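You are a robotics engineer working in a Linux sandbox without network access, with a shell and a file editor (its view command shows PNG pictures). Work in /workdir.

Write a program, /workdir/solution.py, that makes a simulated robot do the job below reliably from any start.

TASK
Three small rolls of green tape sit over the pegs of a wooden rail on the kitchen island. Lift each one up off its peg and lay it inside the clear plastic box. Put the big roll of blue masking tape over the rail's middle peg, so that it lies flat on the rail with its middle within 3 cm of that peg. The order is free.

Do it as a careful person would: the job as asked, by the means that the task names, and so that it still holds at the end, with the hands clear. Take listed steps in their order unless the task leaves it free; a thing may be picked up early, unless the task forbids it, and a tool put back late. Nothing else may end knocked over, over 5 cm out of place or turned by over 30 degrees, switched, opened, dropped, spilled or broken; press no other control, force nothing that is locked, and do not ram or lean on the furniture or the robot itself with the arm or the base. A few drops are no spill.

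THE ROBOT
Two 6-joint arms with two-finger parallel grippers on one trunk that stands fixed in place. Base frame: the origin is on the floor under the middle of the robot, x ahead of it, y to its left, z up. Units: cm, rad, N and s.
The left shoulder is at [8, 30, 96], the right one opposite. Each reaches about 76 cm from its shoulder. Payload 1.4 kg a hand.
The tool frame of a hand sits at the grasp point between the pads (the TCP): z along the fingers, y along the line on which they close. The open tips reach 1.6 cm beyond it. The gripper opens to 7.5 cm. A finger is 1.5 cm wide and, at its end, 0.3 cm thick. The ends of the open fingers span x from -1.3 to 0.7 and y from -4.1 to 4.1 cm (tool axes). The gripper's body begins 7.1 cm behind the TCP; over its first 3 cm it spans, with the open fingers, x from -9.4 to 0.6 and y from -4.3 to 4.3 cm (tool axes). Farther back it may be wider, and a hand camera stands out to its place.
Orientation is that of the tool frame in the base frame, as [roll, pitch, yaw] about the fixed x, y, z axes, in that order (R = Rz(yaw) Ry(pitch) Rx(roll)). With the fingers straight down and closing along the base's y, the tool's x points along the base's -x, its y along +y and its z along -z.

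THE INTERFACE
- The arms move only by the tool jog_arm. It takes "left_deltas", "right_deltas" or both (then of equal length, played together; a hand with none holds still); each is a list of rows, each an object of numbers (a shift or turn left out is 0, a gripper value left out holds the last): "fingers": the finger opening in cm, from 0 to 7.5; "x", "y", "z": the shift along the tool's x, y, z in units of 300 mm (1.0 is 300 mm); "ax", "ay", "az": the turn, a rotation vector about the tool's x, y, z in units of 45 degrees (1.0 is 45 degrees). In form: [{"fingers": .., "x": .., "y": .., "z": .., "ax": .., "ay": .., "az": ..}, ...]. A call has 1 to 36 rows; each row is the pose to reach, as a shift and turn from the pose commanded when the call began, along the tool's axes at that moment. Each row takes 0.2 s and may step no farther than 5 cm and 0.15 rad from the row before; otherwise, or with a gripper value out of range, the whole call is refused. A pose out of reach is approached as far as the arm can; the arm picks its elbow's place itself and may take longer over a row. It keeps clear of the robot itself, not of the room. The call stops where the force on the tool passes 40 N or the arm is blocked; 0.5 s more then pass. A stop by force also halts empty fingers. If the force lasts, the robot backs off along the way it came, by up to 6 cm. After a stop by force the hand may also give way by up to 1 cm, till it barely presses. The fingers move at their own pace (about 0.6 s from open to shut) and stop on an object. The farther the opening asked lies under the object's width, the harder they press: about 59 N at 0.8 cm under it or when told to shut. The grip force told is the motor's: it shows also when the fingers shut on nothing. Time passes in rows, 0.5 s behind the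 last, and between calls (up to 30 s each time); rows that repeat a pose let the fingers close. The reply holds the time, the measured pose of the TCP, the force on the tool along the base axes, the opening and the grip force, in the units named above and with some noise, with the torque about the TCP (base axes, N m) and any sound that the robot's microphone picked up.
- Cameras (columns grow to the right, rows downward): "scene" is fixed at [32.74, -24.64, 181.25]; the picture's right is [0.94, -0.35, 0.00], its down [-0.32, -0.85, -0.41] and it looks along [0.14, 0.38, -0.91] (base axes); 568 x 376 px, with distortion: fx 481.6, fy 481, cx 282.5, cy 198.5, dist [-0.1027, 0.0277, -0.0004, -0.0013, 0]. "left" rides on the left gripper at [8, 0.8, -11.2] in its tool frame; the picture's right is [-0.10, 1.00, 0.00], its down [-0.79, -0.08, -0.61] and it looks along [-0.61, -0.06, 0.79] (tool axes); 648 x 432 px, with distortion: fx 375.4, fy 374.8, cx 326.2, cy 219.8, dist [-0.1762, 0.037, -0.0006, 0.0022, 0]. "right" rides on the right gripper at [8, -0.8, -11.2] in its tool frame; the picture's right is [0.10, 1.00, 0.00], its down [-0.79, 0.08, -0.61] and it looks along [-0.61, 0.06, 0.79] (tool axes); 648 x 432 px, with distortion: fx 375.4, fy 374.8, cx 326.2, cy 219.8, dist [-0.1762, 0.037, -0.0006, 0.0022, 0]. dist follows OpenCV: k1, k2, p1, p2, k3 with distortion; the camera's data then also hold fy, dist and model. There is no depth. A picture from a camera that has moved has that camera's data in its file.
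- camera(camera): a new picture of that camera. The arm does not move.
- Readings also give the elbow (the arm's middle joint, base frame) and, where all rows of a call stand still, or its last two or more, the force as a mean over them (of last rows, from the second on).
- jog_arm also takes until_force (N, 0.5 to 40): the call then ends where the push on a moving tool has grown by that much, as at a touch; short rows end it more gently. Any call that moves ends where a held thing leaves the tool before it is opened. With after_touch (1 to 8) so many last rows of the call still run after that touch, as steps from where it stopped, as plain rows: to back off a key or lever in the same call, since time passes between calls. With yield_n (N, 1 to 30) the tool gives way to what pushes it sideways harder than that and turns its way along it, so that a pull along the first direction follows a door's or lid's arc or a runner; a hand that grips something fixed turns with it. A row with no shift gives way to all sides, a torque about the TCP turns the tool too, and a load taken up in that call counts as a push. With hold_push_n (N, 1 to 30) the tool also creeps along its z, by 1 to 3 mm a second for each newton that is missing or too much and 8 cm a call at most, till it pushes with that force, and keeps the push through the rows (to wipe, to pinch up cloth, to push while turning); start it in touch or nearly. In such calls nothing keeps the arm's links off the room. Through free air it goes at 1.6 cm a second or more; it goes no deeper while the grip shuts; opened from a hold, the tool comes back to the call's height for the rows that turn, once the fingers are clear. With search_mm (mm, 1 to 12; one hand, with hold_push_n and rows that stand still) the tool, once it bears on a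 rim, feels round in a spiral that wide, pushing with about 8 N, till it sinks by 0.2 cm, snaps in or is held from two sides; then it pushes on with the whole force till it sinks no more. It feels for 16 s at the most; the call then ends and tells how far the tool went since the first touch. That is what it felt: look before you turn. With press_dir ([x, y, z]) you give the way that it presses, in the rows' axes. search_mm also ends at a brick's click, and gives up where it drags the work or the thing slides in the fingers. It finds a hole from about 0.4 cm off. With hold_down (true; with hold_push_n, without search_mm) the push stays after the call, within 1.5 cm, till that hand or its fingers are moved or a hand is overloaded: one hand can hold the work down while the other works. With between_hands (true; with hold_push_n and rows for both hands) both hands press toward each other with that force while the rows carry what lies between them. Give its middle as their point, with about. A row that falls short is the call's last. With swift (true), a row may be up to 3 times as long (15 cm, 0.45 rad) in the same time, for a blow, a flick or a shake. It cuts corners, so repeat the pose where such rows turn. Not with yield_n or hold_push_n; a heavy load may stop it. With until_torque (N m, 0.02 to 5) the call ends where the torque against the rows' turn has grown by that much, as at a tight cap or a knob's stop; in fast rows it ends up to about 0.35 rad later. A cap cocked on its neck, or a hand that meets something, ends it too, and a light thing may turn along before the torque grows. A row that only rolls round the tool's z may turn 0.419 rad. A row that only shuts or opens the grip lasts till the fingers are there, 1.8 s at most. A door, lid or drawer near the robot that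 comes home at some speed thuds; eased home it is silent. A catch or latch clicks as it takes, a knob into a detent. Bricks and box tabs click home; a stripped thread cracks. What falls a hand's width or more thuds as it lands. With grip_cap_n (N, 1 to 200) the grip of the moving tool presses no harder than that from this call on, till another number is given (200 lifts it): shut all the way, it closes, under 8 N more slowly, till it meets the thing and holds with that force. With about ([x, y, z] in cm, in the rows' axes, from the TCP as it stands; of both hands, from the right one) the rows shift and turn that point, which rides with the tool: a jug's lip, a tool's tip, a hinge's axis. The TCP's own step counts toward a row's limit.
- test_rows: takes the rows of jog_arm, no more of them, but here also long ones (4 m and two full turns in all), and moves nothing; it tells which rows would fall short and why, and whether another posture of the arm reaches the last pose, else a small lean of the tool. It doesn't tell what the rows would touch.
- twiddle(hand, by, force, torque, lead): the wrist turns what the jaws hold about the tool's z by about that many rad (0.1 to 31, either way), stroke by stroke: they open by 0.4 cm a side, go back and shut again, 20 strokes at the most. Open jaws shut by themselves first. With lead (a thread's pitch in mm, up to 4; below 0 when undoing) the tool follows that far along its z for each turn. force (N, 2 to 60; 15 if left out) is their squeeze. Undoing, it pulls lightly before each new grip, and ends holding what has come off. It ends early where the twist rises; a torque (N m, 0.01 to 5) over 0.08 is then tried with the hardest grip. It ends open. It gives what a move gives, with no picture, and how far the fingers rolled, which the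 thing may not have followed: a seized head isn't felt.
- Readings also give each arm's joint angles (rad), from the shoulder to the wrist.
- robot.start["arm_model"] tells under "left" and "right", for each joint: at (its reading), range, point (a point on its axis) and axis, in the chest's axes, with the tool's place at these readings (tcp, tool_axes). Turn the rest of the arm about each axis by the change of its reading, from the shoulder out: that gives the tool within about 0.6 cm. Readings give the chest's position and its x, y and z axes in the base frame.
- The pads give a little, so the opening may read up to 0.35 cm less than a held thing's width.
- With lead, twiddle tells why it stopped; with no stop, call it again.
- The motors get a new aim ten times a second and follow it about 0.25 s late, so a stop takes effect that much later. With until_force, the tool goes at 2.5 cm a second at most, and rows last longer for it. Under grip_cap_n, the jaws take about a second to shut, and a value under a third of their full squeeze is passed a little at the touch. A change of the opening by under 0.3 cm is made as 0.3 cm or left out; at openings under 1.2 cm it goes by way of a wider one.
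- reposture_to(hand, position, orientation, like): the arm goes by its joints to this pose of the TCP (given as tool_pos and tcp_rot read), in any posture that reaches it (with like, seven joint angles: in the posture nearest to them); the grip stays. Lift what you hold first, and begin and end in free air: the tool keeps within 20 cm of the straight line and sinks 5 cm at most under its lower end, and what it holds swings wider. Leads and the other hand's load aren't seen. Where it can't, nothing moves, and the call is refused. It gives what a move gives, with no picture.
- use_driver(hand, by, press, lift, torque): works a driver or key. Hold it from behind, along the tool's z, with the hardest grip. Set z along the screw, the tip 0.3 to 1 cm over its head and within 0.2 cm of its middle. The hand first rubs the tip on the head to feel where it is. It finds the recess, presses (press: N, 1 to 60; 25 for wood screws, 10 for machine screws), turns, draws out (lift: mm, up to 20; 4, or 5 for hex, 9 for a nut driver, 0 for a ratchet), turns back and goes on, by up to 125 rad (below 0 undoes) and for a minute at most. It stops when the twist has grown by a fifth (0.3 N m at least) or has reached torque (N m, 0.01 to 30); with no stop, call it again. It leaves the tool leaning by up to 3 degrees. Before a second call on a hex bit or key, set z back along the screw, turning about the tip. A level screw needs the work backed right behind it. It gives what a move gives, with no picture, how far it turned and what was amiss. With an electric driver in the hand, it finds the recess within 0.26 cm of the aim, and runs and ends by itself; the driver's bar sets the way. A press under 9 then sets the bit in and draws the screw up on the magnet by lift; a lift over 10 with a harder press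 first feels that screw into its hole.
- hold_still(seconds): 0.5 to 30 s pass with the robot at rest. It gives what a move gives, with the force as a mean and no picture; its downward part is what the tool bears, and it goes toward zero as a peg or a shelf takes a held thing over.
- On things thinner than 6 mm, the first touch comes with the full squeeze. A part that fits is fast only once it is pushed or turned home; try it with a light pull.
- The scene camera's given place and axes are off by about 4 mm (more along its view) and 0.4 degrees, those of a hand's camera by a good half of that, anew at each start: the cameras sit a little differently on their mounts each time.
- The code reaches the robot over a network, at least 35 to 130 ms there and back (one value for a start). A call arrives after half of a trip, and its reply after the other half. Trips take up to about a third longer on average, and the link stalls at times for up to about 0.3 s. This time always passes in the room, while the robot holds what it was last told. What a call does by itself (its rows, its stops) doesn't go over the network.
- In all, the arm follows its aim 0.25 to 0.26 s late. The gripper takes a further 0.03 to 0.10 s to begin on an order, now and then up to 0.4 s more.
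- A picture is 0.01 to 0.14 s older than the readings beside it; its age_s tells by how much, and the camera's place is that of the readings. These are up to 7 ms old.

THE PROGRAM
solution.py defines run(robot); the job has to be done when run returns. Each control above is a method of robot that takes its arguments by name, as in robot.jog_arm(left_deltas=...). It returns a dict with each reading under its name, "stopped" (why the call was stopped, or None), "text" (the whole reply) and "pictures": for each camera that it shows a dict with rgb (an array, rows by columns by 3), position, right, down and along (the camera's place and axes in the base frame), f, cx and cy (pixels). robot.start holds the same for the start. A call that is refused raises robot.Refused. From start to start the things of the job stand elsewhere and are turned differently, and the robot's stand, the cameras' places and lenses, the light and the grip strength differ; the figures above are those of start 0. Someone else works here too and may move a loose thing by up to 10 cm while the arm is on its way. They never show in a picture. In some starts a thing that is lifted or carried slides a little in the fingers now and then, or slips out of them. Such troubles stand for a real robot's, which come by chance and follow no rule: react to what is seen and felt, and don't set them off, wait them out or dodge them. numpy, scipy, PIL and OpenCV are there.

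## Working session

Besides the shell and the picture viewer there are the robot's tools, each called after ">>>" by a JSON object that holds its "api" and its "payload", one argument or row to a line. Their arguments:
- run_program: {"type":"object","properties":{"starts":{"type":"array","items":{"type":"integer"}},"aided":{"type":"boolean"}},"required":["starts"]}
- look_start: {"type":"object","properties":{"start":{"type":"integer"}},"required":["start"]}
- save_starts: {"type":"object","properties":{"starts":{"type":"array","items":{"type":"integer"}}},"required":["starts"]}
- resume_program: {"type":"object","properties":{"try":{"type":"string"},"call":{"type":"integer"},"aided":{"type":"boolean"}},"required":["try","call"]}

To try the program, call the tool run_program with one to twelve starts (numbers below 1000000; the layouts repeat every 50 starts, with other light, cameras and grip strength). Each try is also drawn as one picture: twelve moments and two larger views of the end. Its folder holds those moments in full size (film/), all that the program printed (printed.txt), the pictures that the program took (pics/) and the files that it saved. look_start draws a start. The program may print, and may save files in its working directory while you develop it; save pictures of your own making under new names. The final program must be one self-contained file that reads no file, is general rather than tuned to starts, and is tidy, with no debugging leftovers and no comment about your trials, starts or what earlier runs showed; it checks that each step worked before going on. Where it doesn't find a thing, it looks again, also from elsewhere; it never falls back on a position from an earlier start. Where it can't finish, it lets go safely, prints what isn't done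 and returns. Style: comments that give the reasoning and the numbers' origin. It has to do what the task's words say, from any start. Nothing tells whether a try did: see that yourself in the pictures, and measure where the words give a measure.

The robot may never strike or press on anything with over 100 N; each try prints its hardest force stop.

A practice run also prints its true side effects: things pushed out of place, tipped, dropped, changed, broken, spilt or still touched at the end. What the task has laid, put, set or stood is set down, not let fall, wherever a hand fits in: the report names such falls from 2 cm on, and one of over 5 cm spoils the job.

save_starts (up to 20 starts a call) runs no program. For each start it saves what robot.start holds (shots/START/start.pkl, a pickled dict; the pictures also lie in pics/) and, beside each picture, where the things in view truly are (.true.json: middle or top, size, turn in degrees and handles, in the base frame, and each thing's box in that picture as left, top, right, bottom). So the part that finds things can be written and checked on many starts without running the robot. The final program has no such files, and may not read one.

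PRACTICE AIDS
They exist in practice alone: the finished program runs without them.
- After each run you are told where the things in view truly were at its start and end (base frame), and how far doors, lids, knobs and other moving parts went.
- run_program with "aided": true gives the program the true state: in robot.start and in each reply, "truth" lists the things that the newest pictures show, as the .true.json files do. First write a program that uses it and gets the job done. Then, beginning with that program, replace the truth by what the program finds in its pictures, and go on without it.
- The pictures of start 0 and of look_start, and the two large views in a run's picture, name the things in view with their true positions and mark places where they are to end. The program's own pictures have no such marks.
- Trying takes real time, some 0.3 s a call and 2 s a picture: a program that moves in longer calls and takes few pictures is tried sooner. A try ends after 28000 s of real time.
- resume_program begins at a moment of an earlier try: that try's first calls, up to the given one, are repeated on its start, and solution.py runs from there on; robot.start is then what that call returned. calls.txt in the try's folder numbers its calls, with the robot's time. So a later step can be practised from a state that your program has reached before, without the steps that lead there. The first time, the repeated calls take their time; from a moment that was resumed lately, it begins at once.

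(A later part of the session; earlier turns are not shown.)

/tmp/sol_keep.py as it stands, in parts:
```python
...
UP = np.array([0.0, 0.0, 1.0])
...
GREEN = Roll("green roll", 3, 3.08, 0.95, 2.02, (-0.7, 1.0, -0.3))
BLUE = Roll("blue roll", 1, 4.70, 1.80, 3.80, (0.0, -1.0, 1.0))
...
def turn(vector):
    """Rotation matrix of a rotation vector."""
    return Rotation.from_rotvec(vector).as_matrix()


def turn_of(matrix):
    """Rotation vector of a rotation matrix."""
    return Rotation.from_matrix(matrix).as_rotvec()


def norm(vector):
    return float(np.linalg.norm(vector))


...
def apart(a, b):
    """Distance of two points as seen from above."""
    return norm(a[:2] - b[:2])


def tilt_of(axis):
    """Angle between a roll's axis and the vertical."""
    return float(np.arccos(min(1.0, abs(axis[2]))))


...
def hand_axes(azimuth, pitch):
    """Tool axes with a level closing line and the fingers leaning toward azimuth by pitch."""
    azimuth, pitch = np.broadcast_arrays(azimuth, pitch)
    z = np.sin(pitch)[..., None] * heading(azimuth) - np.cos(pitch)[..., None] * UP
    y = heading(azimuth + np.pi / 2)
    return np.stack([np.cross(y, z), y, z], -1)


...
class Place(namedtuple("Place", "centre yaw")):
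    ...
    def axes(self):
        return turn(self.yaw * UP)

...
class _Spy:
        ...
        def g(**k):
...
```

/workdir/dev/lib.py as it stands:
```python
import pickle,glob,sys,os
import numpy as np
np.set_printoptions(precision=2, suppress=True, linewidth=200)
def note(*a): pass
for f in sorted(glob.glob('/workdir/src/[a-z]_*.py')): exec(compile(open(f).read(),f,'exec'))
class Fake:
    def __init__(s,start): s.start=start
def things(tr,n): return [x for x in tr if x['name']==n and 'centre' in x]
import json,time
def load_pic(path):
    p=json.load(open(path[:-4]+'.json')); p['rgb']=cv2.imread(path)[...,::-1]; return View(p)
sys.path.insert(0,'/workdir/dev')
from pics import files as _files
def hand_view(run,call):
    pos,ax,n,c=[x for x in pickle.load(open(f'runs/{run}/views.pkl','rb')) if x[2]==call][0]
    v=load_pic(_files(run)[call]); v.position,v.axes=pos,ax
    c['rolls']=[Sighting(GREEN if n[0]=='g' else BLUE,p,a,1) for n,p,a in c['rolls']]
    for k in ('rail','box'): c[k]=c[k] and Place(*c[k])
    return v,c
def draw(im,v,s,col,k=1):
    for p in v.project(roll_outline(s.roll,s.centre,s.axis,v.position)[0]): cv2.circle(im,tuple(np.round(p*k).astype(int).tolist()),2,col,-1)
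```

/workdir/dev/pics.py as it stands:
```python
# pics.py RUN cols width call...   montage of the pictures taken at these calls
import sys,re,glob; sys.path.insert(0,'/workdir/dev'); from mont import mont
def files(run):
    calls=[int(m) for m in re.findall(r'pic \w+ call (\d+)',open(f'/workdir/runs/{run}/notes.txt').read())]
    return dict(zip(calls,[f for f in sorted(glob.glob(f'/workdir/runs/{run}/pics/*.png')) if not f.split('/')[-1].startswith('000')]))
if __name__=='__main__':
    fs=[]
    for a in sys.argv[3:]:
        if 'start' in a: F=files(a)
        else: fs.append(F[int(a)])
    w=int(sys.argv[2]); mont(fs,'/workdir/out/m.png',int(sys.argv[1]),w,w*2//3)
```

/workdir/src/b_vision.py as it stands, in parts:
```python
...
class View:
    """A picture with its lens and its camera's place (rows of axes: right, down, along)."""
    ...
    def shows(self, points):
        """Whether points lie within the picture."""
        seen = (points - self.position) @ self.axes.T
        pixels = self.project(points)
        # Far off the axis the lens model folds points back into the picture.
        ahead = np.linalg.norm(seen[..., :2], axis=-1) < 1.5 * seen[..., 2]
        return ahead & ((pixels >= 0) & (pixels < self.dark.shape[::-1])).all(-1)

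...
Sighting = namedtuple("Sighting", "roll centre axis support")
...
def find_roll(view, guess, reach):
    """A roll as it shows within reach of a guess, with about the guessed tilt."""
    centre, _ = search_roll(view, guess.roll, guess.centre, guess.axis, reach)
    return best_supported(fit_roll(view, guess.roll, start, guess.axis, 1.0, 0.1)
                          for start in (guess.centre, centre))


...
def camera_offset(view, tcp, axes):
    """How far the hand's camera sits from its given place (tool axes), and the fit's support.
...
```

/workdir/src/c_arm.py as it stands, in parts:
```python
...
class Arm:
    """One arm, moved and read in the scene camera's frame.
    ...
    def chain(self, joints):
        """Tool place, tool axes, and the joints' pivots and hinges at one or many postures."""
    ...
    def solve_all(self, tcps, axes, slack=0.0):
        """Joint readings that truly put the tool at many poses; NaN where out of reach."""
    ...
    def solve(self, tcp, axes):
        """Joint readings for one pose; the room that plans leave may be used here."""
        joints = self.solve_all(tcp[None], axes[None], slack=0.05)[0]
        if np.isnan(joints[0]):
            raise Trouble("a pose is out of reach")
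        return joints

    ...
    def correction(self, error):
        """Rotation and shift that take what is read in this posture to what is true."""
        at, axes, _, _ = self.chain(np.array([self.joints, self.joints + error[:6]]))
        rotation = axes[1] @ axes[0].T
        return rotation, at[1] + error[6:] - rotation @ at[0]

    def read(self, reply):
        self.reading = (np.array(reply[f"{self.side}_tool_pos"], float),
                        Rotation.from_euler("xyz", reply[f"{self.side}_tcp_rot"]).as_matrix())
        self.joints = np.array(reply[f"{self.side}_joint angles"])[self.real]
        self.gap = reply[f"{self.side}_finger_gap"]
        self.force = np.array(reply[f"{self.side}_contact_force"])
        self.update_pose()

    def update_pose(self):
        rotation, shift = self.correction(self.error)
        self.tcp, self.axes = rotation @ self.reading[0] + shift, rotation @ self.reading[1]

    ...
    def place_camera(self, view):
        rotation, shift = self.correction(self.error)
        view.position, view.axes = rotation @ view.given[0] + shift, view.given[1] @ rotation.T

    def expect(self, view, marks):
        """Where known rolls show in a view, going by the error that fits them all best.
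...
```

```bash
cd /workdir; cat > dev/t_pose.py <<'E'
# camera poses of a probe, from the rolls in view
exec(open('/workdir/dev/lib.py').read())
run=sys.argv[1]
out,rolls,truth=pickle.load(open(f'runs/{run}/probe.pkl','rb'))
marks=[Sighting(GREEN if n[0]=='g' else BLUE,p,UP,1) for n,p in rolls]
T=np.array([x['centre'] for x in truth]); print('frame shift',[min((m.centre-t for t in T),key=norm) for m in marks])
st=pickle.load(open(f'shots/{run.split("start")[1]}/start.pkl','rb'))
def pose(v,pos,ax):
    prs=[];cov=None
    for it in range(3):
        v.position,v.axes=pos,ax
        prs=[(find_roll(v,m,1.5 if it==0 else 1.0),m) for m in marks if v.shows(m.centre)]
        prs=[(s,m) for s,m in prs if s.support>0.75]
        if not prs: break
        def mis(x):
            R=turn(x[3:]); return np.concatenate([np.r_[((s.centre-pos)@R.T+pos+x[:3]-m.centre)/(0.12*max(1,norm(m.centre-pos)/22)**2),(R@s.axis)[:2]/0.01] for s,m in prs]+[x/np.r_[3,3,3,.1,.1,.1]])
        f=least_squares(mis,np.zeros(6)); x=f.x; pos=pos+x[:3]; ax=ax@turn(x[3:]).T; cov=np.linalg.inv(f.jac.T@f.jac)
    return pos,ax,[(s.centre,s.axis,m.centre) for s,m in prs],cov
res=[]; err=np.zeros(9)
for side,j,reading,mount,p in out:
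    arm=Arm(Fake(st),side); arm.joints=j; arm.reading=reading
    if run.endswith('40'): arm.error=np.r_[np.radians([0.5,-6.7,9.3,-10.3,0.8,0.3]),-1.3,0,-0.1]
    v=View(p); v.given=g=(v.position+reading[1]@mount,v.axes); arm.place_camera(v); e=(v.position,v.axes)
    ms=[m for m in marks if 8<(m.centre-v.position)@v.axes[2]<50]
    if not ms: continue
    ex=arm.expect(v,ms+[Sighting(GREEN,v.position+d,UP,1) for d in 300*np.eye(3)[:0]])
    A=np.array([m.centre for m in ms]+[m.centre+5*m.axis for m in ms]); B=np.array([m.centre for m in ex]+[m.centre+5*m.axis for m in ex])
    R=Rotation.align_vectors(A-A.mean(0),B-B.mean(0))[0].as_matrix()
    pos,ax,prs,cov=pose(v,(e[0]-B.mean(0))@R.T+A.mean(0),e[1]@R.T)
    if len(prs)<2: continue
    R=ax.T@g[1]; tcp=pos+R@(reading[0]-g[0])
    # sightings in the frame as read
    obs=[((c-v.position)@v.axes.T@g[1]+g[0],a@v.axes.T@g[1],k) for c,a,k in prs]
    res.append(dict(side=side,j=j,reading=reading,g=g,tcp=tcp,R=R,obs=obs))
    print(np.degrees(j).round(0),'pitch %3.0f'%np.degrees(np.arccos(-reading[1][2,2])),len(prs),'err',tcp-reading[0],'rot',np.degrees(turn_of(R)).round(1))
pickle.dump(res,open(f'out/pose_{run}.pkl','wb'))
E
export OMP_NUM_THREADS=1; python3 dev/t_pose.py 028_start40 > /tmp/p40.txt & python3 dev/t_pose.py 028_start47 > /tmp/p47.txt; wait; python3 dev/t_pose.py 028_start39 > /tmp/p39.txt; cat /tmp/p40.txt
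```

```text
frame shift [array([0.02, 0.01, 0.05]), array([ 0.07, -0.02,  0.05]), array([ 0.05, -0.01,  0.05]), array([0.09, 0.04, 0.05])]
[ 61.  35.  55.  47. 122.  14.] pitch  52 2 err [-2.67  1.49  2.89] rot [ 7.1 -3.8 -0. ]
[ 43.  10. 100.  11. 102.  17.] pitch  59 3 err [-2.27  0.59  3.52] rot [ 5.5 -5.8  0.3]
[ 31.   0. 110.   8.  93.  -1.] pitch  62 2 err [-2.37  0.54  3.68] rot [ 4.1 -6.7 -1.2]
[27. 19. 85. 21. 84. -9.] pitch  56 3 err [-1.66  0.48  3.17] rot [ 3.6 -7.2 -0.6]
[ 47.  33.  66.  26. 103.  20.] pitch  57 3 err [-2.36  1.17  3.23] rot [ 5.9 -5.7 -0.4]
[ 28.  24.  76.  28.  74. -11.] pitch  54 3 err [-1.45  0.59  2.92] rot [ 3.6 -7.2 -0.5]
[ 20.  41.  45.  57.  65. -19.] pitch  43 4 err [-1.28  0.45  1.84] rot [ 2.1 -7.7 -0.5]
[ 41.  27.  59.  54. 116.  13.] pitch  47 4 err [-1.76  1.46  2.62] rot [ 5.2 -6.3 -1.2]
[39. 38. 49. 48. 82. 10.] pitch  46 3 err [-1.68  1.14  2.68] rot [ 4.9 -6.4 -0.4]
[ 60.  23.  71.  51. 147.  33.] pitch  63 2 err [-2.79  1.56  2.41] rot [ 7.  -4.5  0.3]
[ 60.  28.  62.  45. 111.  41.] pitch  48 4 err [-2.5   2.27  3.19] rot [ 7.  -4.4 -1.4]
[ 58.  32.  53.  53. 130.  46.] pitch  55 3 err [-2.72  1.81  2.99] rot [ 6.8 -4.6  0.1]
[ 18.  29.  61.  47.  54. -20.] pitch  54 3 err [-1.27  0.24  2.33] rot [ 1.9 -7.7 -0.7]
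[47. 36. 55. 44. 85. 16.] pitch  45 3 err [-1.82  1.57  2.81] rot [ 5.7 -5.8 -1.2]
[ 19.  28.  69.  36.  65. -18.] pitch  51 4 err [-1.26  0.4   2.57] rot [ 2.2 -7.6 -0.7]
[ 42.  29.  54.  60.  83. -24.] pitch  38 3 err [-1.39  1.33  2.57] rot [ 5.  -6.2 -0.8]
[  9.   5.  92.  33.  55. -25.] pitch  58 3 err [-1.74 -0.22  2.95] rot [ 0.6 -7.8 -1.3]
[ 19.  23.  63.  57.  73. -20.] pitch  41 4 err [-0.86  0.23  2.44] rot [ 2.1 -7.6 -0.7]
```

```bash
cd /workdir; cat > dev/t_model.py <<'E'
exec(open('/workdir/dev/lib.py').read())
def models(arm):
    def base(j,x):
        at,ax,pv,h=arm.chain(np.array([j,j+x[:6]])); return at,ax,pv,h
    def m1(j,x):
        at,ax,_,_=base(j,x); return ax[1]@ax[0].T, at[1]-at[0]+x[6:9]
    def m1b(j,x):
        at,ax,_,_=base(j,x); return ax[1]@ax[0].T, at[1]-at[0]
    def m2(j,x):   # + constant in the arm's plane
        at,ax,_,_=base(j,x); return ax[1]@ax[0].T, at[1]-at[0]+x[6:9]+turn(j[0]*UP)@x[9:12]
    def m2b(j,x):
        at,ax,_,_=base(j,x); return ax[1]@ax[0].T, at[1]-at[0]+turn(j[0]*UP)@x[6:9]
    def m3(j,x):   # + constant in the tool
        at,ax,_,_=base(j,x); return ax[1]@ax[0].T, at[1]-at[0]+x[6:9]+ax[0]@x[9:12]
    def m4(j,x):   # scaled
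        at,ax,_,_=base(j,x); return ax[1]@ax[0].T, (1+x[9]/5)*(at[1]-at[0])+x[6:9]
    def m5(j,x):   # sag
        at,ax,pv,h=arm.chain(j); s=np.zeros(6)
        for i,k in ((1,9),(2,10),(3,11),(4,12)): s[i]=x[k]*0.02*np.cross(at-pv[i],-UP)@h[i]/30
        at2,ax2,_,_=arm.chain(j+x[:6]+s); return ax2@ax.T, at2-at+x[6:9]
    return dict(joint=(m1b,6),joint_shift=(m1,9),plane=(m2b,9),plane_shift=(m2,12),tool=(m3,12),scaled=(m4,10),sag=(m5,13))
for run in sys.argv[1:]:
    res=pickle.load(open(f'out/pose_{run}.pkl','rb'))
    st=pickle.load(open(f'shots/{run.split("start")[1]}/start.pkl','rb')); arm=Arm(Fake(st),res[0]['side'])
    print(run,len(res))
    for name,(m,n) in models(arm).items():
        def mis(x):
            o=[]
            for r in res:
                R,d=m(r['j'],x); at=r['reading'][0]
                for c,a,k in r['obs']:
                    far=max(1,norm(k-r['g'][0])/22)
                    o.append(np.r_[(at+d+R@(c-at)-k)/(0.12*far**2),(R@a)[:2]/(0.01*far)])
            return np.concatenate(o)
        f=least_squares(lambda x:np.r_[mis(x),x[:6]/0.3,x[6:]/5],np.zeros(n),loss='soft_l1')
        e=np.array([r['tcp']-r['reading'][0]-m(r['j'],f.x)[1] for r in res])
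        print('  %-12s cost %6.1f'%(name,f.cost),'tcp rms',np.sqrt((e**2).mean(0)),np.degrees(f.x[:6]).round(1),f.x[6:])
E
OMP_NUM_THREADS=1 python3 dev/t_model.py 028_start40 028_start47 028_start39; head -3 /tmp/p47.txt /tmp/p39.txt | grep frame
```

```text
028_start40 18
  joint        cost  189.6 tcp rms [0.67 0.87 0.7 ] [ 2.3 -7.1  8.5 -9.3  1.8  1.2] []
  joint_shift  cost   20.2 tcp rms [0.19 0.18 0.18] [ 0.5  1.  -0.3 -8.8  1.2  0.5] [-4.03 -0.85  1.16]
  plane        cost  134.7 tcp rms [0.5  0.97 0.16] [ 1.9  0.9 -0.1 -8.9  1.7  0.8] [-3.52  0.36  1.14]
  plane_shift  cost   19.1 tcp rms [0.17 0.19 0.17] [ 0.7  0.9 -0.3 -8.7  1.4  0.6] [-4.16 -0.69  0.53  0.07 -0.31  0.53]
  tool         cost   18.5 tcp rms [0.19 0.18 0.19] [ 0.6  0.7 -0.3 -8.5  1.3  0.5] [-3.66 -0.62  1.01  0.22  0.02 -0.22]
  scaled       cost   20.1 tcp rms [0.19 0.18 0.17] [ 0.6  1.2 -0.3 -9.   1.3  0.5] [-4.01 -0.85  1.3  -0.14]
  sag          cost   18.8 tcp rms [0.18 0.18 0.17] [ 0.6  0.3 -0.9 -8.1  1.3  0.5] [-3.86 -0.76  1.12  0.11  0.81 -1.49  0.87]
028_start47 40
  joint        cost  290.1 tcp rms [0.35 0.37 0.42] [-1.1  3.8 -3.8  5.3 -1.2 -2.6] []
  joint_shift  cost   78.7 tcp rms [0.16 0.14 0.1 ] [-0.9  0.8 -0.2  5.  -1.2 -2.5] [ 1.45  0.64 -0.04]
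  plane        cost  149.6 tcp rms [0.24 0.36 0.1 ] [-1.   0.8 -0.2  5.  -1.1 -2.5] [ 1.52 -0.13 -0.03]
  plane_shift  cost   78.2 tcp rms [0.15 0.15 0.1 ] [-0.9  0.8 -0.3  5.1 -1.2 -2.5] [ 1.47  0.57 -0.03  0.02  0.1  -0.03]
  tool         cost   75.0 tcp rms [0.15 0.13 0.11] [-0.9  0.8 -0.2  5.  -1.2 -2.5] [ 1.57  0.66  0.03  0.12  0.1  -0.06]
  scaled       cost   78.6 tcp rms [0.16 0.14 0.1 ] [-0.9  0.8 -0.3  5.1 -1.2 -2.5] [ 1.44  0.63 -0.07 -0.07]
  sag          cost   71.7 tcp rms [0.16 0.15 0.11] [-0.9 -0.6  1.   5.  -1.1 -2.5] [ 1.7   0.85 -0.19  0.37 -0.51  0.5   1.22]
028_start39 36
  joint        cost  373.8 tcp rms [0.8  0.9  0.68] [ 1.4 -2.9  2.2 -3.  -0.6  1.1] []
  joint_shift  cost  154.1 tcp rms [0.3  0.39 0.23] [-0.6  1.4  0.8 -6.  -0.8  1. ] [-3.    0.54  1.76]
  plane        cost  270.3 tcp rms [0.49 0.88 0.25] [ 0.2  1.2  0.5 -5.5 -0.9  0.9] [-2.06  1.27  1.5 ]
  plane_shift  cost  146.8 tcp rms [0.26 0.39 0.26] [-0.6  1.   0.7 -5.5 -0.8  1. ] [-3.08 -0.1   0.75  0.61  0.53  0.75]
  tool         cost  136.2 tcp rms [0.3  0.39 0.25] [-0.8  1.   0.6 -5.4 -0.9  0.9] [-2.65  1.16  1.46  0.34 -0.2  -0.3 ]
  scaled       cost  151.9 tcp rms [0.31 0.4  0.2 ] [-0.8  2.1  1.1 -7.1 -0.9  0.9] [-2.96  0.72  2.15 -1.07]
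  sag          cost  140.1 tcp rms [0.29 0.39 0.22] [-0.6  0.3 -0.3 -5.  -0.7  1. ] [-2.82  0.8   1.6   0.28  1.05 -1.41  1.79]
frame shift [array([0.12, 0.05, 0.05]), array([0.2 , 0.07, 0.05]), array([0.07, 0.04, 0.05]), array([0.17, 0.2 , 0.05])]
frame shift [array([0.23, 0.89, 0.05]), array([0.17, 0.89, 0.05]), array([0.1 , 0.91, 0.05]), array([0.17, 0.99, 0.05])]
```

```bash
cd /workdir; cat > dev/t_lin.py <<'E'
exec(open('/workdir/dev/lib.py').read())
fits={40:([0.5,1,-0.3,-8.8,1.2,0.5],[-4.03,-0.85,1.16],[0.05,0,0.05]),47:([-0.9,0.8,-0.2,5,-1.2,-2.5],[1.45,.64,-.04],[.14,.09,.05]),39:([-0.6,1.4,0.8,-6,-0.8,1],[-3,.54,1.76],[.17,.92,.05])}
for s,(o,sh,fr) in fits.items():
    st=pickle.load(open(f'shots/{s}/start.pkl','rb')); arm=Arm(Fake(st),'right'); arm.error=np.r_[np.radians(o),sh]; arm.update_pose()
    print(s,'start joints',np.degrees(arm.joints).round(),'tcp',arm.reading[0],'err at start',arm.tcp-arm.reading[0]-fr)
st=pickle.load(open(f'shots/40/start.pkl','rb')); arm=Arm(Fake(st),'right'); o,sh,_=fits[40]; o=np.radians(o)
for j,obs in (([47.1,28.8,82.7],[-1.9,-.53,.5]),([41.9,37,78.1],[-1.16,-.5,1.18]),([37.8,45.1,74.1],[-.85,-.3,1.4]),([30,60.8,66.6],[-.76,-.32,1.68]),([25.3,71.4,61.4],[-.74,-.45,1.85]),([5.5,109.9,42.7],[-.75,-.38,1.55])):
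    j=np.radians(np.r_[9.4,j,67.5,-27.6]); at,ax,pv,h=arm.chain(j)
    print(np.degrees(j[2]).round(),'obs',obs,'exact',arm.chain(j+o)[0]+sh-at)
    for lam in (0,1,2,3):
        J=np.r_[np.cross(h,at-pv).T,20*h.T]; d=J.T@np.linalg.solve(J@J.T+lam**2*np.eye(6),np.r_[sh,0,0,0])
        print('    lam',lam,arm.chain(j+o+d)[0]-at,np.degrees(d).round(1))
E
OMP_NUM_THREADS=1 python3 dev/t_lin.py; cat /tmp/p39.txt | cut -c1-120 | head -40
```

```text
40 start joints [-16.   8. 118.  54.  90. -16.] tcp [ 29.25 -37.77  88.56] err at start [-0.47 -1.92  0.42]
47 start joints [  0.   8. 118.  53.  90.  -0.] tcp [ 30.77 -29.82  88.34] err at start [-0.75  0.34  0.14]
39 start joints [ 11.   8. 119.  54.  90.  11.] tcp [ 29.6  -24.5   88.45] err at start [-1.34  0.01  0.5 ]
29.0 obs [-1.9, -0.53, 0.5] exact [-0.43 -0.1   1.4 ]
    lam 0 [-3.35 -0.64 -1.07] [ -0.2 -25.8  45.1 -19.3  -0.1  -0.2]
    lam 1 [-1.91 -0.41  0.03] [ -0.2 -20.4  34.5 -13.   -0.1  -0.5]
    lam 2 [-0.51 -0.19  1.09] [ -0.2 -13.4  20.6  -4.9  -0.1  -0.9]
    lam 3 [ 0.04 -0.1   1.49] [-0.2 -9.4 12.8 -0.3 -0.1 -1.1]
37.0 obs [-1.16, -0.5, 1.18] exact [-0.44 -0.11  1.51]
    lam 0 [-1.55 -0.33  0.42] [ -0.2 -17.8  28.6 -10.7  -0.1  -0.2]
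    lam 1 [-1.19 -0.28  0.7 ] [ -0.2 -16.1  25.2  -8.6  -0.1  -0.4]
    lam 2 [-0.6  -0.2   1.15] [ -0.2 -12.8  18.8  -4.6  -0.1  -0.6]
    lam 3 [-0.18 -0.13  1.46] [ -0.2 -10.   13.5  -1.3  -0.1  -0.9]
45.0 obs [-0.85, -0.3, 1.4] exact [-0.43 -0.11  1.53]
    lam 0 [-1.02 -0.25  0.87] [ -0.2 -14.3  21.2  -6.9  -0.1  -0.2]
    lam 1 [-0.87 -0.23  0.98] [ -0.2 -13.5  19.8  -5.9  -0.1  -0.3]
    lam 2 [-0.57 -0.19  1.2 ] [ -0.2 -11.8  16.4  -3.7  -0.1  -0.5]
    lam 3 [-0.28 -0.15  1.4 ] [-0.2 -9.9 13.  -1.4 -0.1 -0.7]
61.0 obs [-0.76, -0.32, 1.68] exact [-0.43 -0.13  1.55]
    lam 0 [-0.66 -0.21  1.17] [ -0.2 -11.1  14.3  -3.1  -0.1  -0.2]
    lam 1 [-0.61 -0.2   1.2 ] [ -0.2 -10.8  13.8  -2.8  -0.1  -0.3]
    lam 2 [-0.49 -0.19  1.28] [ -0.2 -10.1  12.6  -1.9  -0.1  -0.4]
    lam 3 [-0.34 -0.17  1.38] [-0.2 -9.3 11.1 -0.8 -0.1 -0.5]
71.0 obs [-0.74, -0.45, 1.85] exact [-0.43 -0.15  1.54]
    lam 0 [-0.57 -0.21  1.23] [ -0.3 -10.1  12.   -1.8  -0.1  -0.3]
    lam 1 [-0.54 -0.2   1.24] [-0.3 -9.9 11.7 -1.6 -0.1 -0.3]
    lam 2 [-0.46 -0.19  1.29] [-0.3 -9.5 11.  -1.  -0.1 -0.4]
    lam 3 [-0.35 -0.18  1.35] [-0.3 -8.9 10.  -0.2 -0.1 -0.5]
110.0 obs [-0.75, -0.38, 1.55] exact [-0.47 -0.24  1.69]
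    lam 0 [-0.48 -0.27  1.42] [-0.3 -9.3  7.5  1.9 -0.1 -0.3]
    lam 1 [-0.47 -0.27  1.42] [-0.3 -9.2  7.5  1.9 -0.1 -0.3]
    lam 2 [-0.43 -0.26  1.43] [-0.3 -9.1  7.3  2.1 -0.1 -0.4]
    lam 3 [-0.38 -0.25  1.44] [-0.3 -8.8  6.9  2.3 -0.1 -0.4]
frame shift [array([0.23, 0.89, 0.05]), array([0.17, 0.89, 0.05]), array([0.1 , 0.91, 0.05]), array([0.17, 0.99, 0.05])]
[ 59.  -1. 102.  40. 127.  20.] pitch  51 4 err [-1.99  2.31  1.43] rot [ 4.3 -0.9 -1.2]
[ 52.  32.  63.  41. 138.  42.] pitch  62 3 err [-1.66  2.48  1.15] rot [ 4.1 -2.  -0.9]
[ 23.  16.  94.  14.  74. -12.] pitch  58 2 err [-1.13  0.67  1.76] rot [ 2.4 -2.8  0.7]
[ 24. -12. 115.  29.  70. -31.] pitch  51 4 err [-1.47  1.34  1.91] rot [ 2.5 -2.6 -1.5]
[  5.  33.  51.  61.  45. -55.] pitch  55 3 err [-1.31  0.54  1.54] rot [ 0.9 -3.4 -1.7]
[ 19.  14.  77.  40.  69. -19.] pitch  52 2 err [-0.56  0.48  1.83] rot [ 1.9 -3.   1. ]
[ 67.  10.  92.  52. 139.  43.] pitch  54 4 err [-2.2   2.45  1.08] rot [ 4.5 -0.2 -1. ]
[ 36.  29.  59.  63. 114.  21.] pitch  36 3 err [-1.25  1.88  1.37] rot [ 3.5 -2.4 -0.8]
[ 34.  11.  86.  49.  84. -28.] pitch  35 4 err [-1.04  1.76  1.38] rot [ 3.2 -2.4 -1.6]
[30. 12. 89. 28. 88. -1.] pitch  50 3 err [-1.35  1.09  1.82] rot [ 2.9 -2.6  0.4]
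[ 55.  39.  53.  39. 134.  46.] pitch  62 3 err [-1.5   2.29  1.13] rot [ 4.  -1.7 -1. ]
[ 33.  -7. 117.  10. 104.  18.] pitch  60 3 err [-1.86  0.87  2.1 ] rot [ 3.2 -2.6  0.9]
[ 37.  35.  50.  55. 105.  18.] pitch  42 3 err [-1.11  1.68  1.39] rot [ 3.4 -2.3 -0.8]
[ 47.  37.  63.  25. 118.  39.] pitch  59 3 err [-1.34  1.75  1.28] rot [ 3.7 -2.1 -0.8]
[ 57.   8.  84.  59. 116.  44.] pitch  38 4 err [-1.72  2.35  1.47] rot [ 3.9 -0.9 -0.9]
[ 79.  25.  68.  84. 151.  87.] pitch  61 4 err [-2.85  2.43  0.71] rot [ 4.4  0.6 -0.7]
[ 30. -20. 118.  22.  98.  11.] pitch  61 3 err [-1.69  0.76  2.42] rot [ 2.9 -2.5  0.9]
[  7.  29.  73.  32.  46. -40.] pitch  60 2 err [-0.96  0.7   1.41] rot [ 1.2 -3.3 -0.3]
[ 18.  12.  80.  56.  56. -65.] pitch  46 3 err [-0.96  0.95  1.58] rot [ 1.7 -2.8 -2.2]
[40.  3. 86. 62. 92.  0.] pitch  29 4 err [-1.4   2.19  1.7 ] rot [ 3.5 -1.7 -2.1]
[ 64. -23. 122.  29. 128.   9.] pitch  61 3 err [-3.26  0.69  2.7 ] rot [4.3 0.3 1.4]
[23. 23. 77. 30. 71. -2.] pitch  53 3 err [-1.    0.92  1.53] rot [ 2.5 -2.9  0.2]
[ 36.  20.  63.  70.  87. -18.] pitch  27 4 err [-0.81  1.75  1.35] rot [ 3.4 -2.1 -1.9]
[ 49.  -8. 108.  30. 130.  16.] pitch  61 3 err [-2.23  1.4   2.13] rot [ 4.  -1.4  0.3]
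[ 29.  34.  53.  55. 102.  14.] pitch  41 3 err [-1.01  1.58  1.41] rot [ 2.9 -2.9 -0.6]
[ 37.  32.  43.  84.  90. -19.] pitch  21 4 err [-0.8   1.88  1.06] rot [ 3.4 -2.2 -1.9]
[42. 23. 54. 79. 92. 14.] pitch  25 4 err [-0.93  2.14  1.54] rot [ 3.3 -1.5 -2. ]
[ 48.  14.  79.  57. 105.  27.] pitch  34 4 err [-1.3   2.21  1.4 ] rot [ 3.8 -1.5 -1.5]
[ 50.  12.  77.  65. 103.  35.] pitch  29 4 err [-1.42  2.41  1.46] rot [ 3.6 -1.4 -1.7]
[27. 35. 52. 56. 83. -7.] pitch  38 3 err [-0.84  1.24  1.35] rot [ 2.7 -2.6 -0.4]
[ 16.  31.  51.  59.  61. -27.] pitch  47 2 err [-0.76  0.88  1.51] rot [ 1.5 -3.3 -0.2]
[ 52. -16. 119.  21. 114.  -4.] pitch  58 3 err [-2.32  0.65  2.21] rot [ 4.  -1.   1.5]
[ 38.  13.  94.  18. 104.  21.] pitch  56 3 err [-1.65  1.52  1.72] rot [ 3.3 -2.4 -0.1]
[ 34.  26.  62.  67.  82. -32.] pitch  26 4 err [-0.77  1.9   1.01] rot [ 2.8 -2.7 -1.7]
[ 52.   6.  86.  62. 112.  14.] pitch  34 4 err [-1.64  2.38  1.45] rot [ 3.9 -1.1 -1.8]
[28. 26. 61. 59. 98. 11.] pitch  35 3 err [-1.02  1.54  1.49] rot [ 3.  -2.8 -0.9]
```

```bash
cd /workdir; cat > dev/t_gather.py <<'E'
# sightings of known rolls in the hand views of earlier runs, in the frame as read
exec(open('/workdir/dev/lib.py').read())
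import re
runs=sorted(glob.glob('runs/01[789]_start*')+glob.glob('runs/023_start*'))[int(sys.argv[1])::2]
for run in runs:
    run=run.split('/')[-1]; F=_files(run); num=run.split('start')[1]
    if not os.path.exists(f'shots/{num}/start.pkl'): print('no shot',run); continue
    st=pickle.load(open(f'shots/{num}/start.pkl','rb')); arms={s:Arm(Fake(st),s) for s in('left','right')}
    txt=open(f'runs/{run}/notes.txt').read()
    good={int(m.group(2)) for m in re.finditer(r'pic (left|right) call (\d+)\n((?:    mark.*\n)*)    learn',txt)}
    res=[]
    for pos,ax,n,c in pickle.load(open(f'runs/{run}/views.pkl','rb')):
        if n not in good or n>260: continue
        v=load_pic(F[n]); g=(v.position,v.axes); arm=arms[c['side']]
        s=1 if c['side']=='left' else -1
        p0=st['pictures'][c['side']]; v0=View(p0); r0=(np.array(st[c['side']+'_tool_pos']),Rotation.from_euler('xyz',st[c['side']+'_tcp_rot']).as_matrix())
        A=g[1].T@v0.axes@r0[1]; at=g[0]-A@r0[1].T@(v0.position-r0[0])
        j=arm.solve_all(at[None],A[None],0.06)[0]
        if np.isnan(j[0]): continue
        if arm.mount_support==0:
            off,sup=camera_offset(v0,*r0); arm.mount,arm.mount_support=(off if sup>0.6 else 0*off),1
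        g=(g[0]+A@arm.mount,g[1]); v.position,v.axes=pos,ax
        rolls=[Sighting(GREEN if k[0]=='g' else BLUE,p,a,1) for k,p,a in c['rolls']]
        marks=[m for m in rolls if tilt_of(m.axis)<0.01 and sum(apart(m.centre,o.centre)<5.5 for o in rolls)==1 and 8<(m.centre-pos)@ax[2]<45 and v.shows(m.centre)]
        obs=[]
        for m in marks:
            sn=find_roll(v,m,0.9)
            if sn.support>0.7: obs.append(((sn.centre-pos)@ax.T@g[1]+g[0],sn.axis@ax.T@g[1],m.centre))
        if obs: res.append(dict(side=c['side'],j=j,reading=(at,A),g=g,obs=obs,n=n,held=None))
    pickle.dump(res,open(f'out/obs_{run}.pkl','wb'))
E
export OMP_NUM_THREADS=1; (timeout 560 python3 dev/t_gather.py 0 & timeout 560 python3 dev/t_gather.py 1; wait); ls out/obs_* | wc -l
```

```text
38
```

```bash
cd /workdir; cat > dev/t_prior.py <<'E'
exec(open('/workdir/dev/lib.py').read())
sets=[]
for f in sorted(glob.glob('out/obs_*.pkl')+glob.glob('out/pose_*.pkl')):
    res=pickle.load(open(f,'rb')); num=f.split('start')[1][:-4]; st=pickle.load(open(f'shots/{num}/start.pkl','rb'))
    for side in('left','right'):
        r=[x for x in res if x['side']==side]
        if len(r)>=3: sets.append((f[4:-4],side,st,r[:40]))
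def resid(arm,r,x):
    arm.joints=r['j']; R,d=arm.correction(x); o=[]
    for c,a,k in r['obs']:
        far=max(1,norm(k-r['g'][0])/24); o.append(np.r_[(R@c+d-k)/(0.15*far**2),(R@a)[:2]/(0.01*far)])
    return np.concatenate(o)
if __name__=='__main__':
    X=[]
    for name,side,st,rs in sets:
        if len(rs)<8: continue
        arm=Arm(Fake(st),side); sig=np.r_[np.radians([2,2,2,8,3,5]),4,4,4]
        f=least_squares(lambda x:np.r_[np.concatenate([resid(arm,r,x) for r in rs]),x/sig],np.zeros(9),loss='soft_l1',x_scale=sig)
        s=1 if side=='left' else -1
        j=arm.solve(np.array([45,22*s,90.]),hand_axes(0.,0.)); e=arm.chain(j+f.x[:6])[0]+f.x[6:]-arm.chain(j)[0]
        print(name,side[0],len(rs),'rms %.2f'%np.sqrt(np.mean(f.fun**2)),np.degrees(f.x[:6]).round(1),f.x[6:],'ref err',e)
        X.append(np.r_[np.degrees(f.x[:6]),f.x[6:],e])
    X=np.array(X); print('mean',X.mean(0)); print('sd',X.std(0))
E
OMP_NUM_THREADS=1 timeout 560 python3 dev/t_prior.py
```

```text
obs_017_start14 r 18 rms 0.58 [ 0.3  0.9 -0.2 -2.1  0.1 -2.1] [-0.35 -1.02  0.71] ref err [ 0.49 -0.89  0.04]
obs_017_start15 l 19 rms 0.61 [ 0.1  1.3 -0.8  1.9  0.1  2.6] [ 0.55 -0.23  0.6 ] ref err [ 0.01 -0.38  0.17]
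obs_017_start16 l 18 rms 0.94 [-0.   0.8  0.1  2.4 -0.3  1.2] [-0.15  0.04  0.59] ref err [-1.3   0.11  0.2 ]
obs_017_start17 l 22 rms 0.63 [-0.4  0.8 -0.9 -1.2 -0.7  1.5] [-0.83 -0.41  0.31] ref err [ 0.01 -0.56  0.04]
obs_017_start19 l 23 rms 0.58 [-0.1  0.7 -0.3  1.5 -0.1  3.5] [ 1.13 -0.03  0.38] ref err [ 0.59 -0.18  0.13]
obs_017_start22 r 19 rms 0.48 [ 0.7  0.7 -0.3  2.   1.3 -0.9] [0.94 0.21 0.27] ref err [0.17 0.08 0.09]
obs_017_start39 r 25 rms 1.08 [-0.7  0.3 -1.1 -3.2 -1.1  0.8] [-2.23  0.87  0.19] ref err [-0.36  1.11  0.24]
obs_017_start7 r 17 rms 0.39 [ 0.5  0.7  0.2  0.4  1.6 -0.9] [-0.85 -0.17  0.51] ref err [-1.18 -0.44  0.  ]
obs_018_start23 l 21 rms 0.71 [ 0.7  0.5 -0.5  2.7  2.1 -0.6] [ 0.56 -0.86 -0.03] ref err [-0.38 -0.52  0.03]
obs_018_start24 l 14 rms 0.62 [-0.1 -0.2  1.3 -0.7 -0.   3.4] [0.54 0.9  0.51] ref err [0.31 0.76 0.11]
obs_018_start24 r 16 rms 0.62 [ 0.1  0.3 -0.5  5.3 -1.2 -3.4] [ 2.19  0.16 -0.36] ref err [ 0.16 -0.07  0.11]
obs_018_start25 r 19 rms 0.81 [ 0.3 -0.2 -0.   0.1  0.7 -0.6] [-0.94  0.1  -0.04] ref err [-0.93  0.03  0.11]
obs_018_start26 r 18 rms 0.83 [ 0.   0.8 -1.2  4.4 -1.  -2.1] [ 0.61  0.22 -0.66] ref err [-0.79  0.11 -0.32]
obs_018_start27 l 21 rms 0.74 [-0.6  1.2 -0.6  3.1 -0.5  2.3] [ 1.04 -0.7   0.4 ] ref err [-0.01 -0.43  0.1 ]
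obs_018_start28 l 20 rms 0.48 [ 0.1  1.  -0.4 -0.9  1.9  0.5] [-0.49 -0.54  0.67] ref err [ 0.07 -0.17  0.1 ]
obs_018_start30 l 11 rms 0.47 [ 0.4  0.1  1.3 -1.2  2.3 -3.5] [-0.05 -0.55  0.75] ref err [-0.06  0.11  0.12]
obs_018_start30 r 12 rms 0.53 [-0.3  1.2 -1.   1.8  0.5  3.3] [ 0.16 -0.42  0.12] ref err [-0.18 -0.57 -0.15]
obs_018_start31 l 22 rms 0.93 [-0.1  0.9 -0.7  0.2 -0.1 -2.5] [-0.39  0.63  0.6 ] ref err [-0.22  0.88  0.26]
obs_018_start32 r 15 rms 0.67 [-0.1  1.2 -0.2  3.   1.1 -1.3] [0.65 0.03 0.51] ref err [-0.53 -0.7   0.11]
obs_018_start33 l 20 rms 0.61 [-0.6  0.8 -0.3  1.7  1.4  2.3] [ 0.06 -0.14  0.28] ref err [-0.45  0.57  0.01]
obs_018_start34 r 19 rms 0.91 [-0.5  0.9 -0.2  3.1 -0.  -0.2] [1.27 0.13 0.58] ref err [ 0.04 -0.43  0.32]
obs_018_start35 r 14 rms 0.79 [ 0.4  0.8 -0.7  2.9 -1.1 -3.3] [ 1.06 -0.18 -0.1 ] ref err [ 0.01 -0.04 -0.08]
obs_019_start24 l 13 rms 0.62 [-0.3  0.2  0.7 -0.6 -0.   3.5] [0.29 0.73 0.48] ref err [0.25 0.68 0.07]
obs_019_start24 r 8 rms 0.76 [-0.3  1.1 -1.2  5.3 -1.6 -4. ] [ 1.93  0.28 -0.1 ] ref err [ 0.17 -0.1   0.15]
obs_019_start36 l 14 rms 0.66 [ 0.1  0.7 -0.8 -3.8  0.8 -0.5] [-2.47 -0.    0.63] ref err [-0.59 -0.1   0.18]
obs_019_start37 r 22 rms 0.44 [-0.2  0.3  0.2  2.1  0.4 -0.8] [1.23 0.73 0.08] ref err [ 0.29  0.22 -0.01]
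obs_019_start38 l 10 rms 0.33 [-0.8  0.5  0.2  2.   1.1 -1.3] [ 0.63 -0.81  0.31] ref err [-0.17  0.3   0.05]
obs_019_start38 r 15 rms 0.76 [ 2.1  1.6 -1.1  0.   4.1  0.2] [ 0.42 -1.06  0.75] ref err [ 0.64 -0.71  0.05]
obs_019_start41 l 22 rms 0.47 [-1.1  1.1 -0.2 -0.8 -2.   2. ] [-1.12  0.71  0.97] ref err [-0.75  0.7   0.33]
obs_019_start42 l 24 rms 0.78 [-1.4  0.2  1.2 -0.5 -2.1 -0.6] [-0.75 -0.37  0.97] ref err [-1.04  0.06  0.4 ]
obs_019_start43 l 19 rms 1.44 [-0.6  0.9 -0.1  0.3  0.   3.6] [-0.03 -0.65  0.57] ref err [-0.09 -0.5   0.04]
obs_019_start44 l 23 rms 0.65 [ 0.5  0.5 -0.3  1.9  1.6  2.4] [ 1.09 -0.35  0.41] ref err [ 0.44 -0.28  0.34]
obs_019_start45 r 21 rms 0.74 [-0.3  1.2 -0.9  3.9  1.2  1.4] [0.45 0.34 0.31] ref err [-0.74 -0.33  0.19]
obs_019_start47 l 18 rms 0.55 [ 0.3  0.4 -0.5  2.4 -0.4 -0.7] [ 1.21  0.45 -0.23] ref err [ 0.34  0.36 -0.13]
obs_019_start47 r 8 rms 1.52 [-0.5  0.9 -0.5  5.  -0.8 -2. ] [ 1.66  0.33 -0.29] ref err [-0.25 -0.3  -0.23]
obs_019_start49 l 8 rms 0.43 [ 0.   0.5 -0.4  0.7  0.5  0.3] [-0.    1.24 -0.16] ref err [-0.13  1.39 -0.28]
obs_019_start49 r 17 rms 0.92 [-0.3  0.2  0.2  0.9 -1.3 -0.3] [-0.38  0.94  0.42] ref err [-0.9   0.96  0.32]
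obs_023_start10 l 11 rms 0.42 [-0.5  1.1 -0.4  2.1 -0.6  3.1] [0.69 0.01 0.16] ref err [-0.07  0.1  -0.21]
obs_023_start10 r 25 rms 0.53 [-0.5  0.9 -1.1  2.5 -0.7  1.6] [ 0.64 -0.91  0.11] ref err [ 0.04 -1.05  0.15]
obs_023_start24 l 14 rms 0.63 [-0.3  0.   0.7 -0.4  0.2  3.8] [0.34 0.67 0.32] ref err [0.28 0.67 0.04]
obs_023_start40 l 13 rms 0.79 [-0.4  0.6 -0.1  0.6 -3.  -2.4] [0.3  0.88 0.36] ref err [-0.05  0.49  0.13]
obs_023_start40 r 12 rms 2.85 [ -1.8   1.8   1.1 -11.    0.6  -0.1] [-6.05  1.25  2.71] ref err [-1.92  0.45  0.54]
obs_023_start47 r 19 rms 0.66 [-0.8  0.7 -0.9  5.6 -1.  -2.4] [ 1.74  0.48 -0.64] ref err [-0.17 -0.26 -0.26]
obs_023_start48 l 22 rms 0.91 [-1.2  1.3 -0.9 -2.5 -2.2  1.1] [-1.52  0.26  0.75] ref err [-0.13  0.14  0.11]
obs_023_start49 r 19 rms 1.02 [-0.6  0.8 -0.4  1.  -1.3 -0.4] [-0.65  1.02  0.55] ref err [-0.93  0.92  0.28]
pose_028_start39 r 36 rms 0.83 [-0.6  1.4  0.7 -5.9 -0.8  1. ] [-3.    0.55  1.74] ref err [-1.01  0.81  0.18]
pose_028_start40 r 18 rms 0.40 [ 0.5  1.  -0.3 -8.8  1.2  0.5] [-4.04 -0.8   1.13] ref err [-0.37 -0.07  0.15]
pose_028_start47 r 40 rms 0.52 [-0.9  0.8 -0.2  5.  -1.2 -2.5] [ 1.44  0.64 -0.  ] ref err [-0.53 -0.16  0.05]
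mean [-0.21  0.75 -0.26  0.71 -0.    0.14 -0.03  0.1   0.4  -0.25  0.06  0.09]
sd [0.62 0.43 0.65 3.29 1.33 2.13 1.52 0.62 0.55 0.53 0.55 0.17]
```

```bash
cd /workdir; cat > dev/t_seq.py <<'E'
__name__='x'; exec(open('/workdir/dev/t_prior.py').read())
def prior(arm,sig,ref):
    s=np.sign(arm.pivots[0,1]); j=arm.solve(np.array([45,22*s,90.]),hand_axes(0.,0.)); at,_,pv,h=arm.chain(j)
    M=np.eye(9); M[6:,:6]=-np.cross(h,at-pv).T
    return M@np.diag(np.r_[np.radians(sig),ref]**2)@M.T
def trial(P,Q):
    first,rest,norms=[],[],[]
    for name,side,st,rs in sets:
        if name.startswith('pose') or name.endswith('023_start40'): continue
        arm=Arm(Fake(st),side); x=np.zeros(9); D=arm.first_doubt if P is None else prior(arm,*P); last=None
        for r in rs:
            if last is not None: D=D+(min(1,norm(r['j']-last['j']))+(2 if r['n']-last['n']>12 else 0.05))*np.diag(np.asarray(Q)**2)
            arm.joints=r['j']; R,d=arm.correction(x); c,a,k=min(r['obs'],key=lambda o:norm(o[2]-r['g'][0]))
            if norm(k-r['g'][0])<26: (first if last is None else rest).append(R@c+d-k)
            L=np.linalg.cholesky(D); f=least_squares(lambda u:np.r_[resid(arm,r,x+L@u),u],np.zeros(9),method='lm')
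            x=x+L@f.x; D=L@np.linalg.inv(f.jac.T@f.jac)@L.T; last=r; norms.append(norm(f.x))
    f,r=np.abs(first),np.abs(rest)
    return 'first rms',np.sqrt((f**2).mean(0)),'rest mean',r.mean(0).round(3),'p95',np.percentile(r,95,axis=0),'norm p50/95/99/max',np.percentile(norms,[50,95,99,100])
np.set_printoptions(precision=3)
old=np.repeat([0.003,0.012,0.2],3); P=([0.8,1.0,0.8,4,1.6,2.6],[.7,.7,.3])
T=[(None,old),(P,old),(P,np.repeat([0.003,0.006,0.1],3)),(P,np.repeat([0.002,0.004,0.07],3)),(P,np.repeat([0.003,0.003,0.1],3)),(P,np.repeat([0.001,0.002,0.04],3))]
for p,q in T[int(sys.argv[1])::2]: print('new' if p else 'old',q[::3],*trial(p,q))
E
export OMP_NUM_THREADS=1; (timeout 560 python3 dev/t_seq.py 0 & timeout 560 python3 dev/t_seq.py 1; wait)
```

```text
new [0.003 0.012 0.2  ] first rms [0.646 0.911 0.908] rest mean [0.121 0.149 0.149] p95 [0.341 0.396 0.323] norm p50/95/99/max [0.707 1.759 2.474 3.807]
new [0.002 0.004 0.07 ] first rms [0.646 0.911 0.908] rest mean [0.113 0.147 0.137] p95 [0.322 0.379 0.303] norm p50/95/99/max [0.864 1.881 2.5   5.927]
new [0.001 0.002 0.04 ] first rms [0.646 0.911 0.908] rest mean [0.112 0.149 0.13 ] p95 [0.315 0.384 0.297] norm p50/95/99/max [0.885 1.932 2.545 7.768]
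old [0.003 0.012 0.2  ] first rms [0.646 0.911 0.908] rest mean [0.133 0.156 0.166] p95 [0.403 0.41  0.374] norm p50/95/99/max [0.763 1.793 2.534 4.594]
new [0.003 0.006 0.1  ] first rms [0.646 0.911 0.908] rest mean [0.115 0.147 0.144] p95 [0.329 0.392 0.311] norm p50/95/99/max [0.799 1.844 2.475 4.6  ]
new [0.003 0.003 0.1  ] first rms [0.646 0.911 0.908] rest mean [0.111 0.147 0.143] p95 [0.324 0.378 0.311] norm p50/95/99/max [0.825 1.865 2.494 5.31 ]
```

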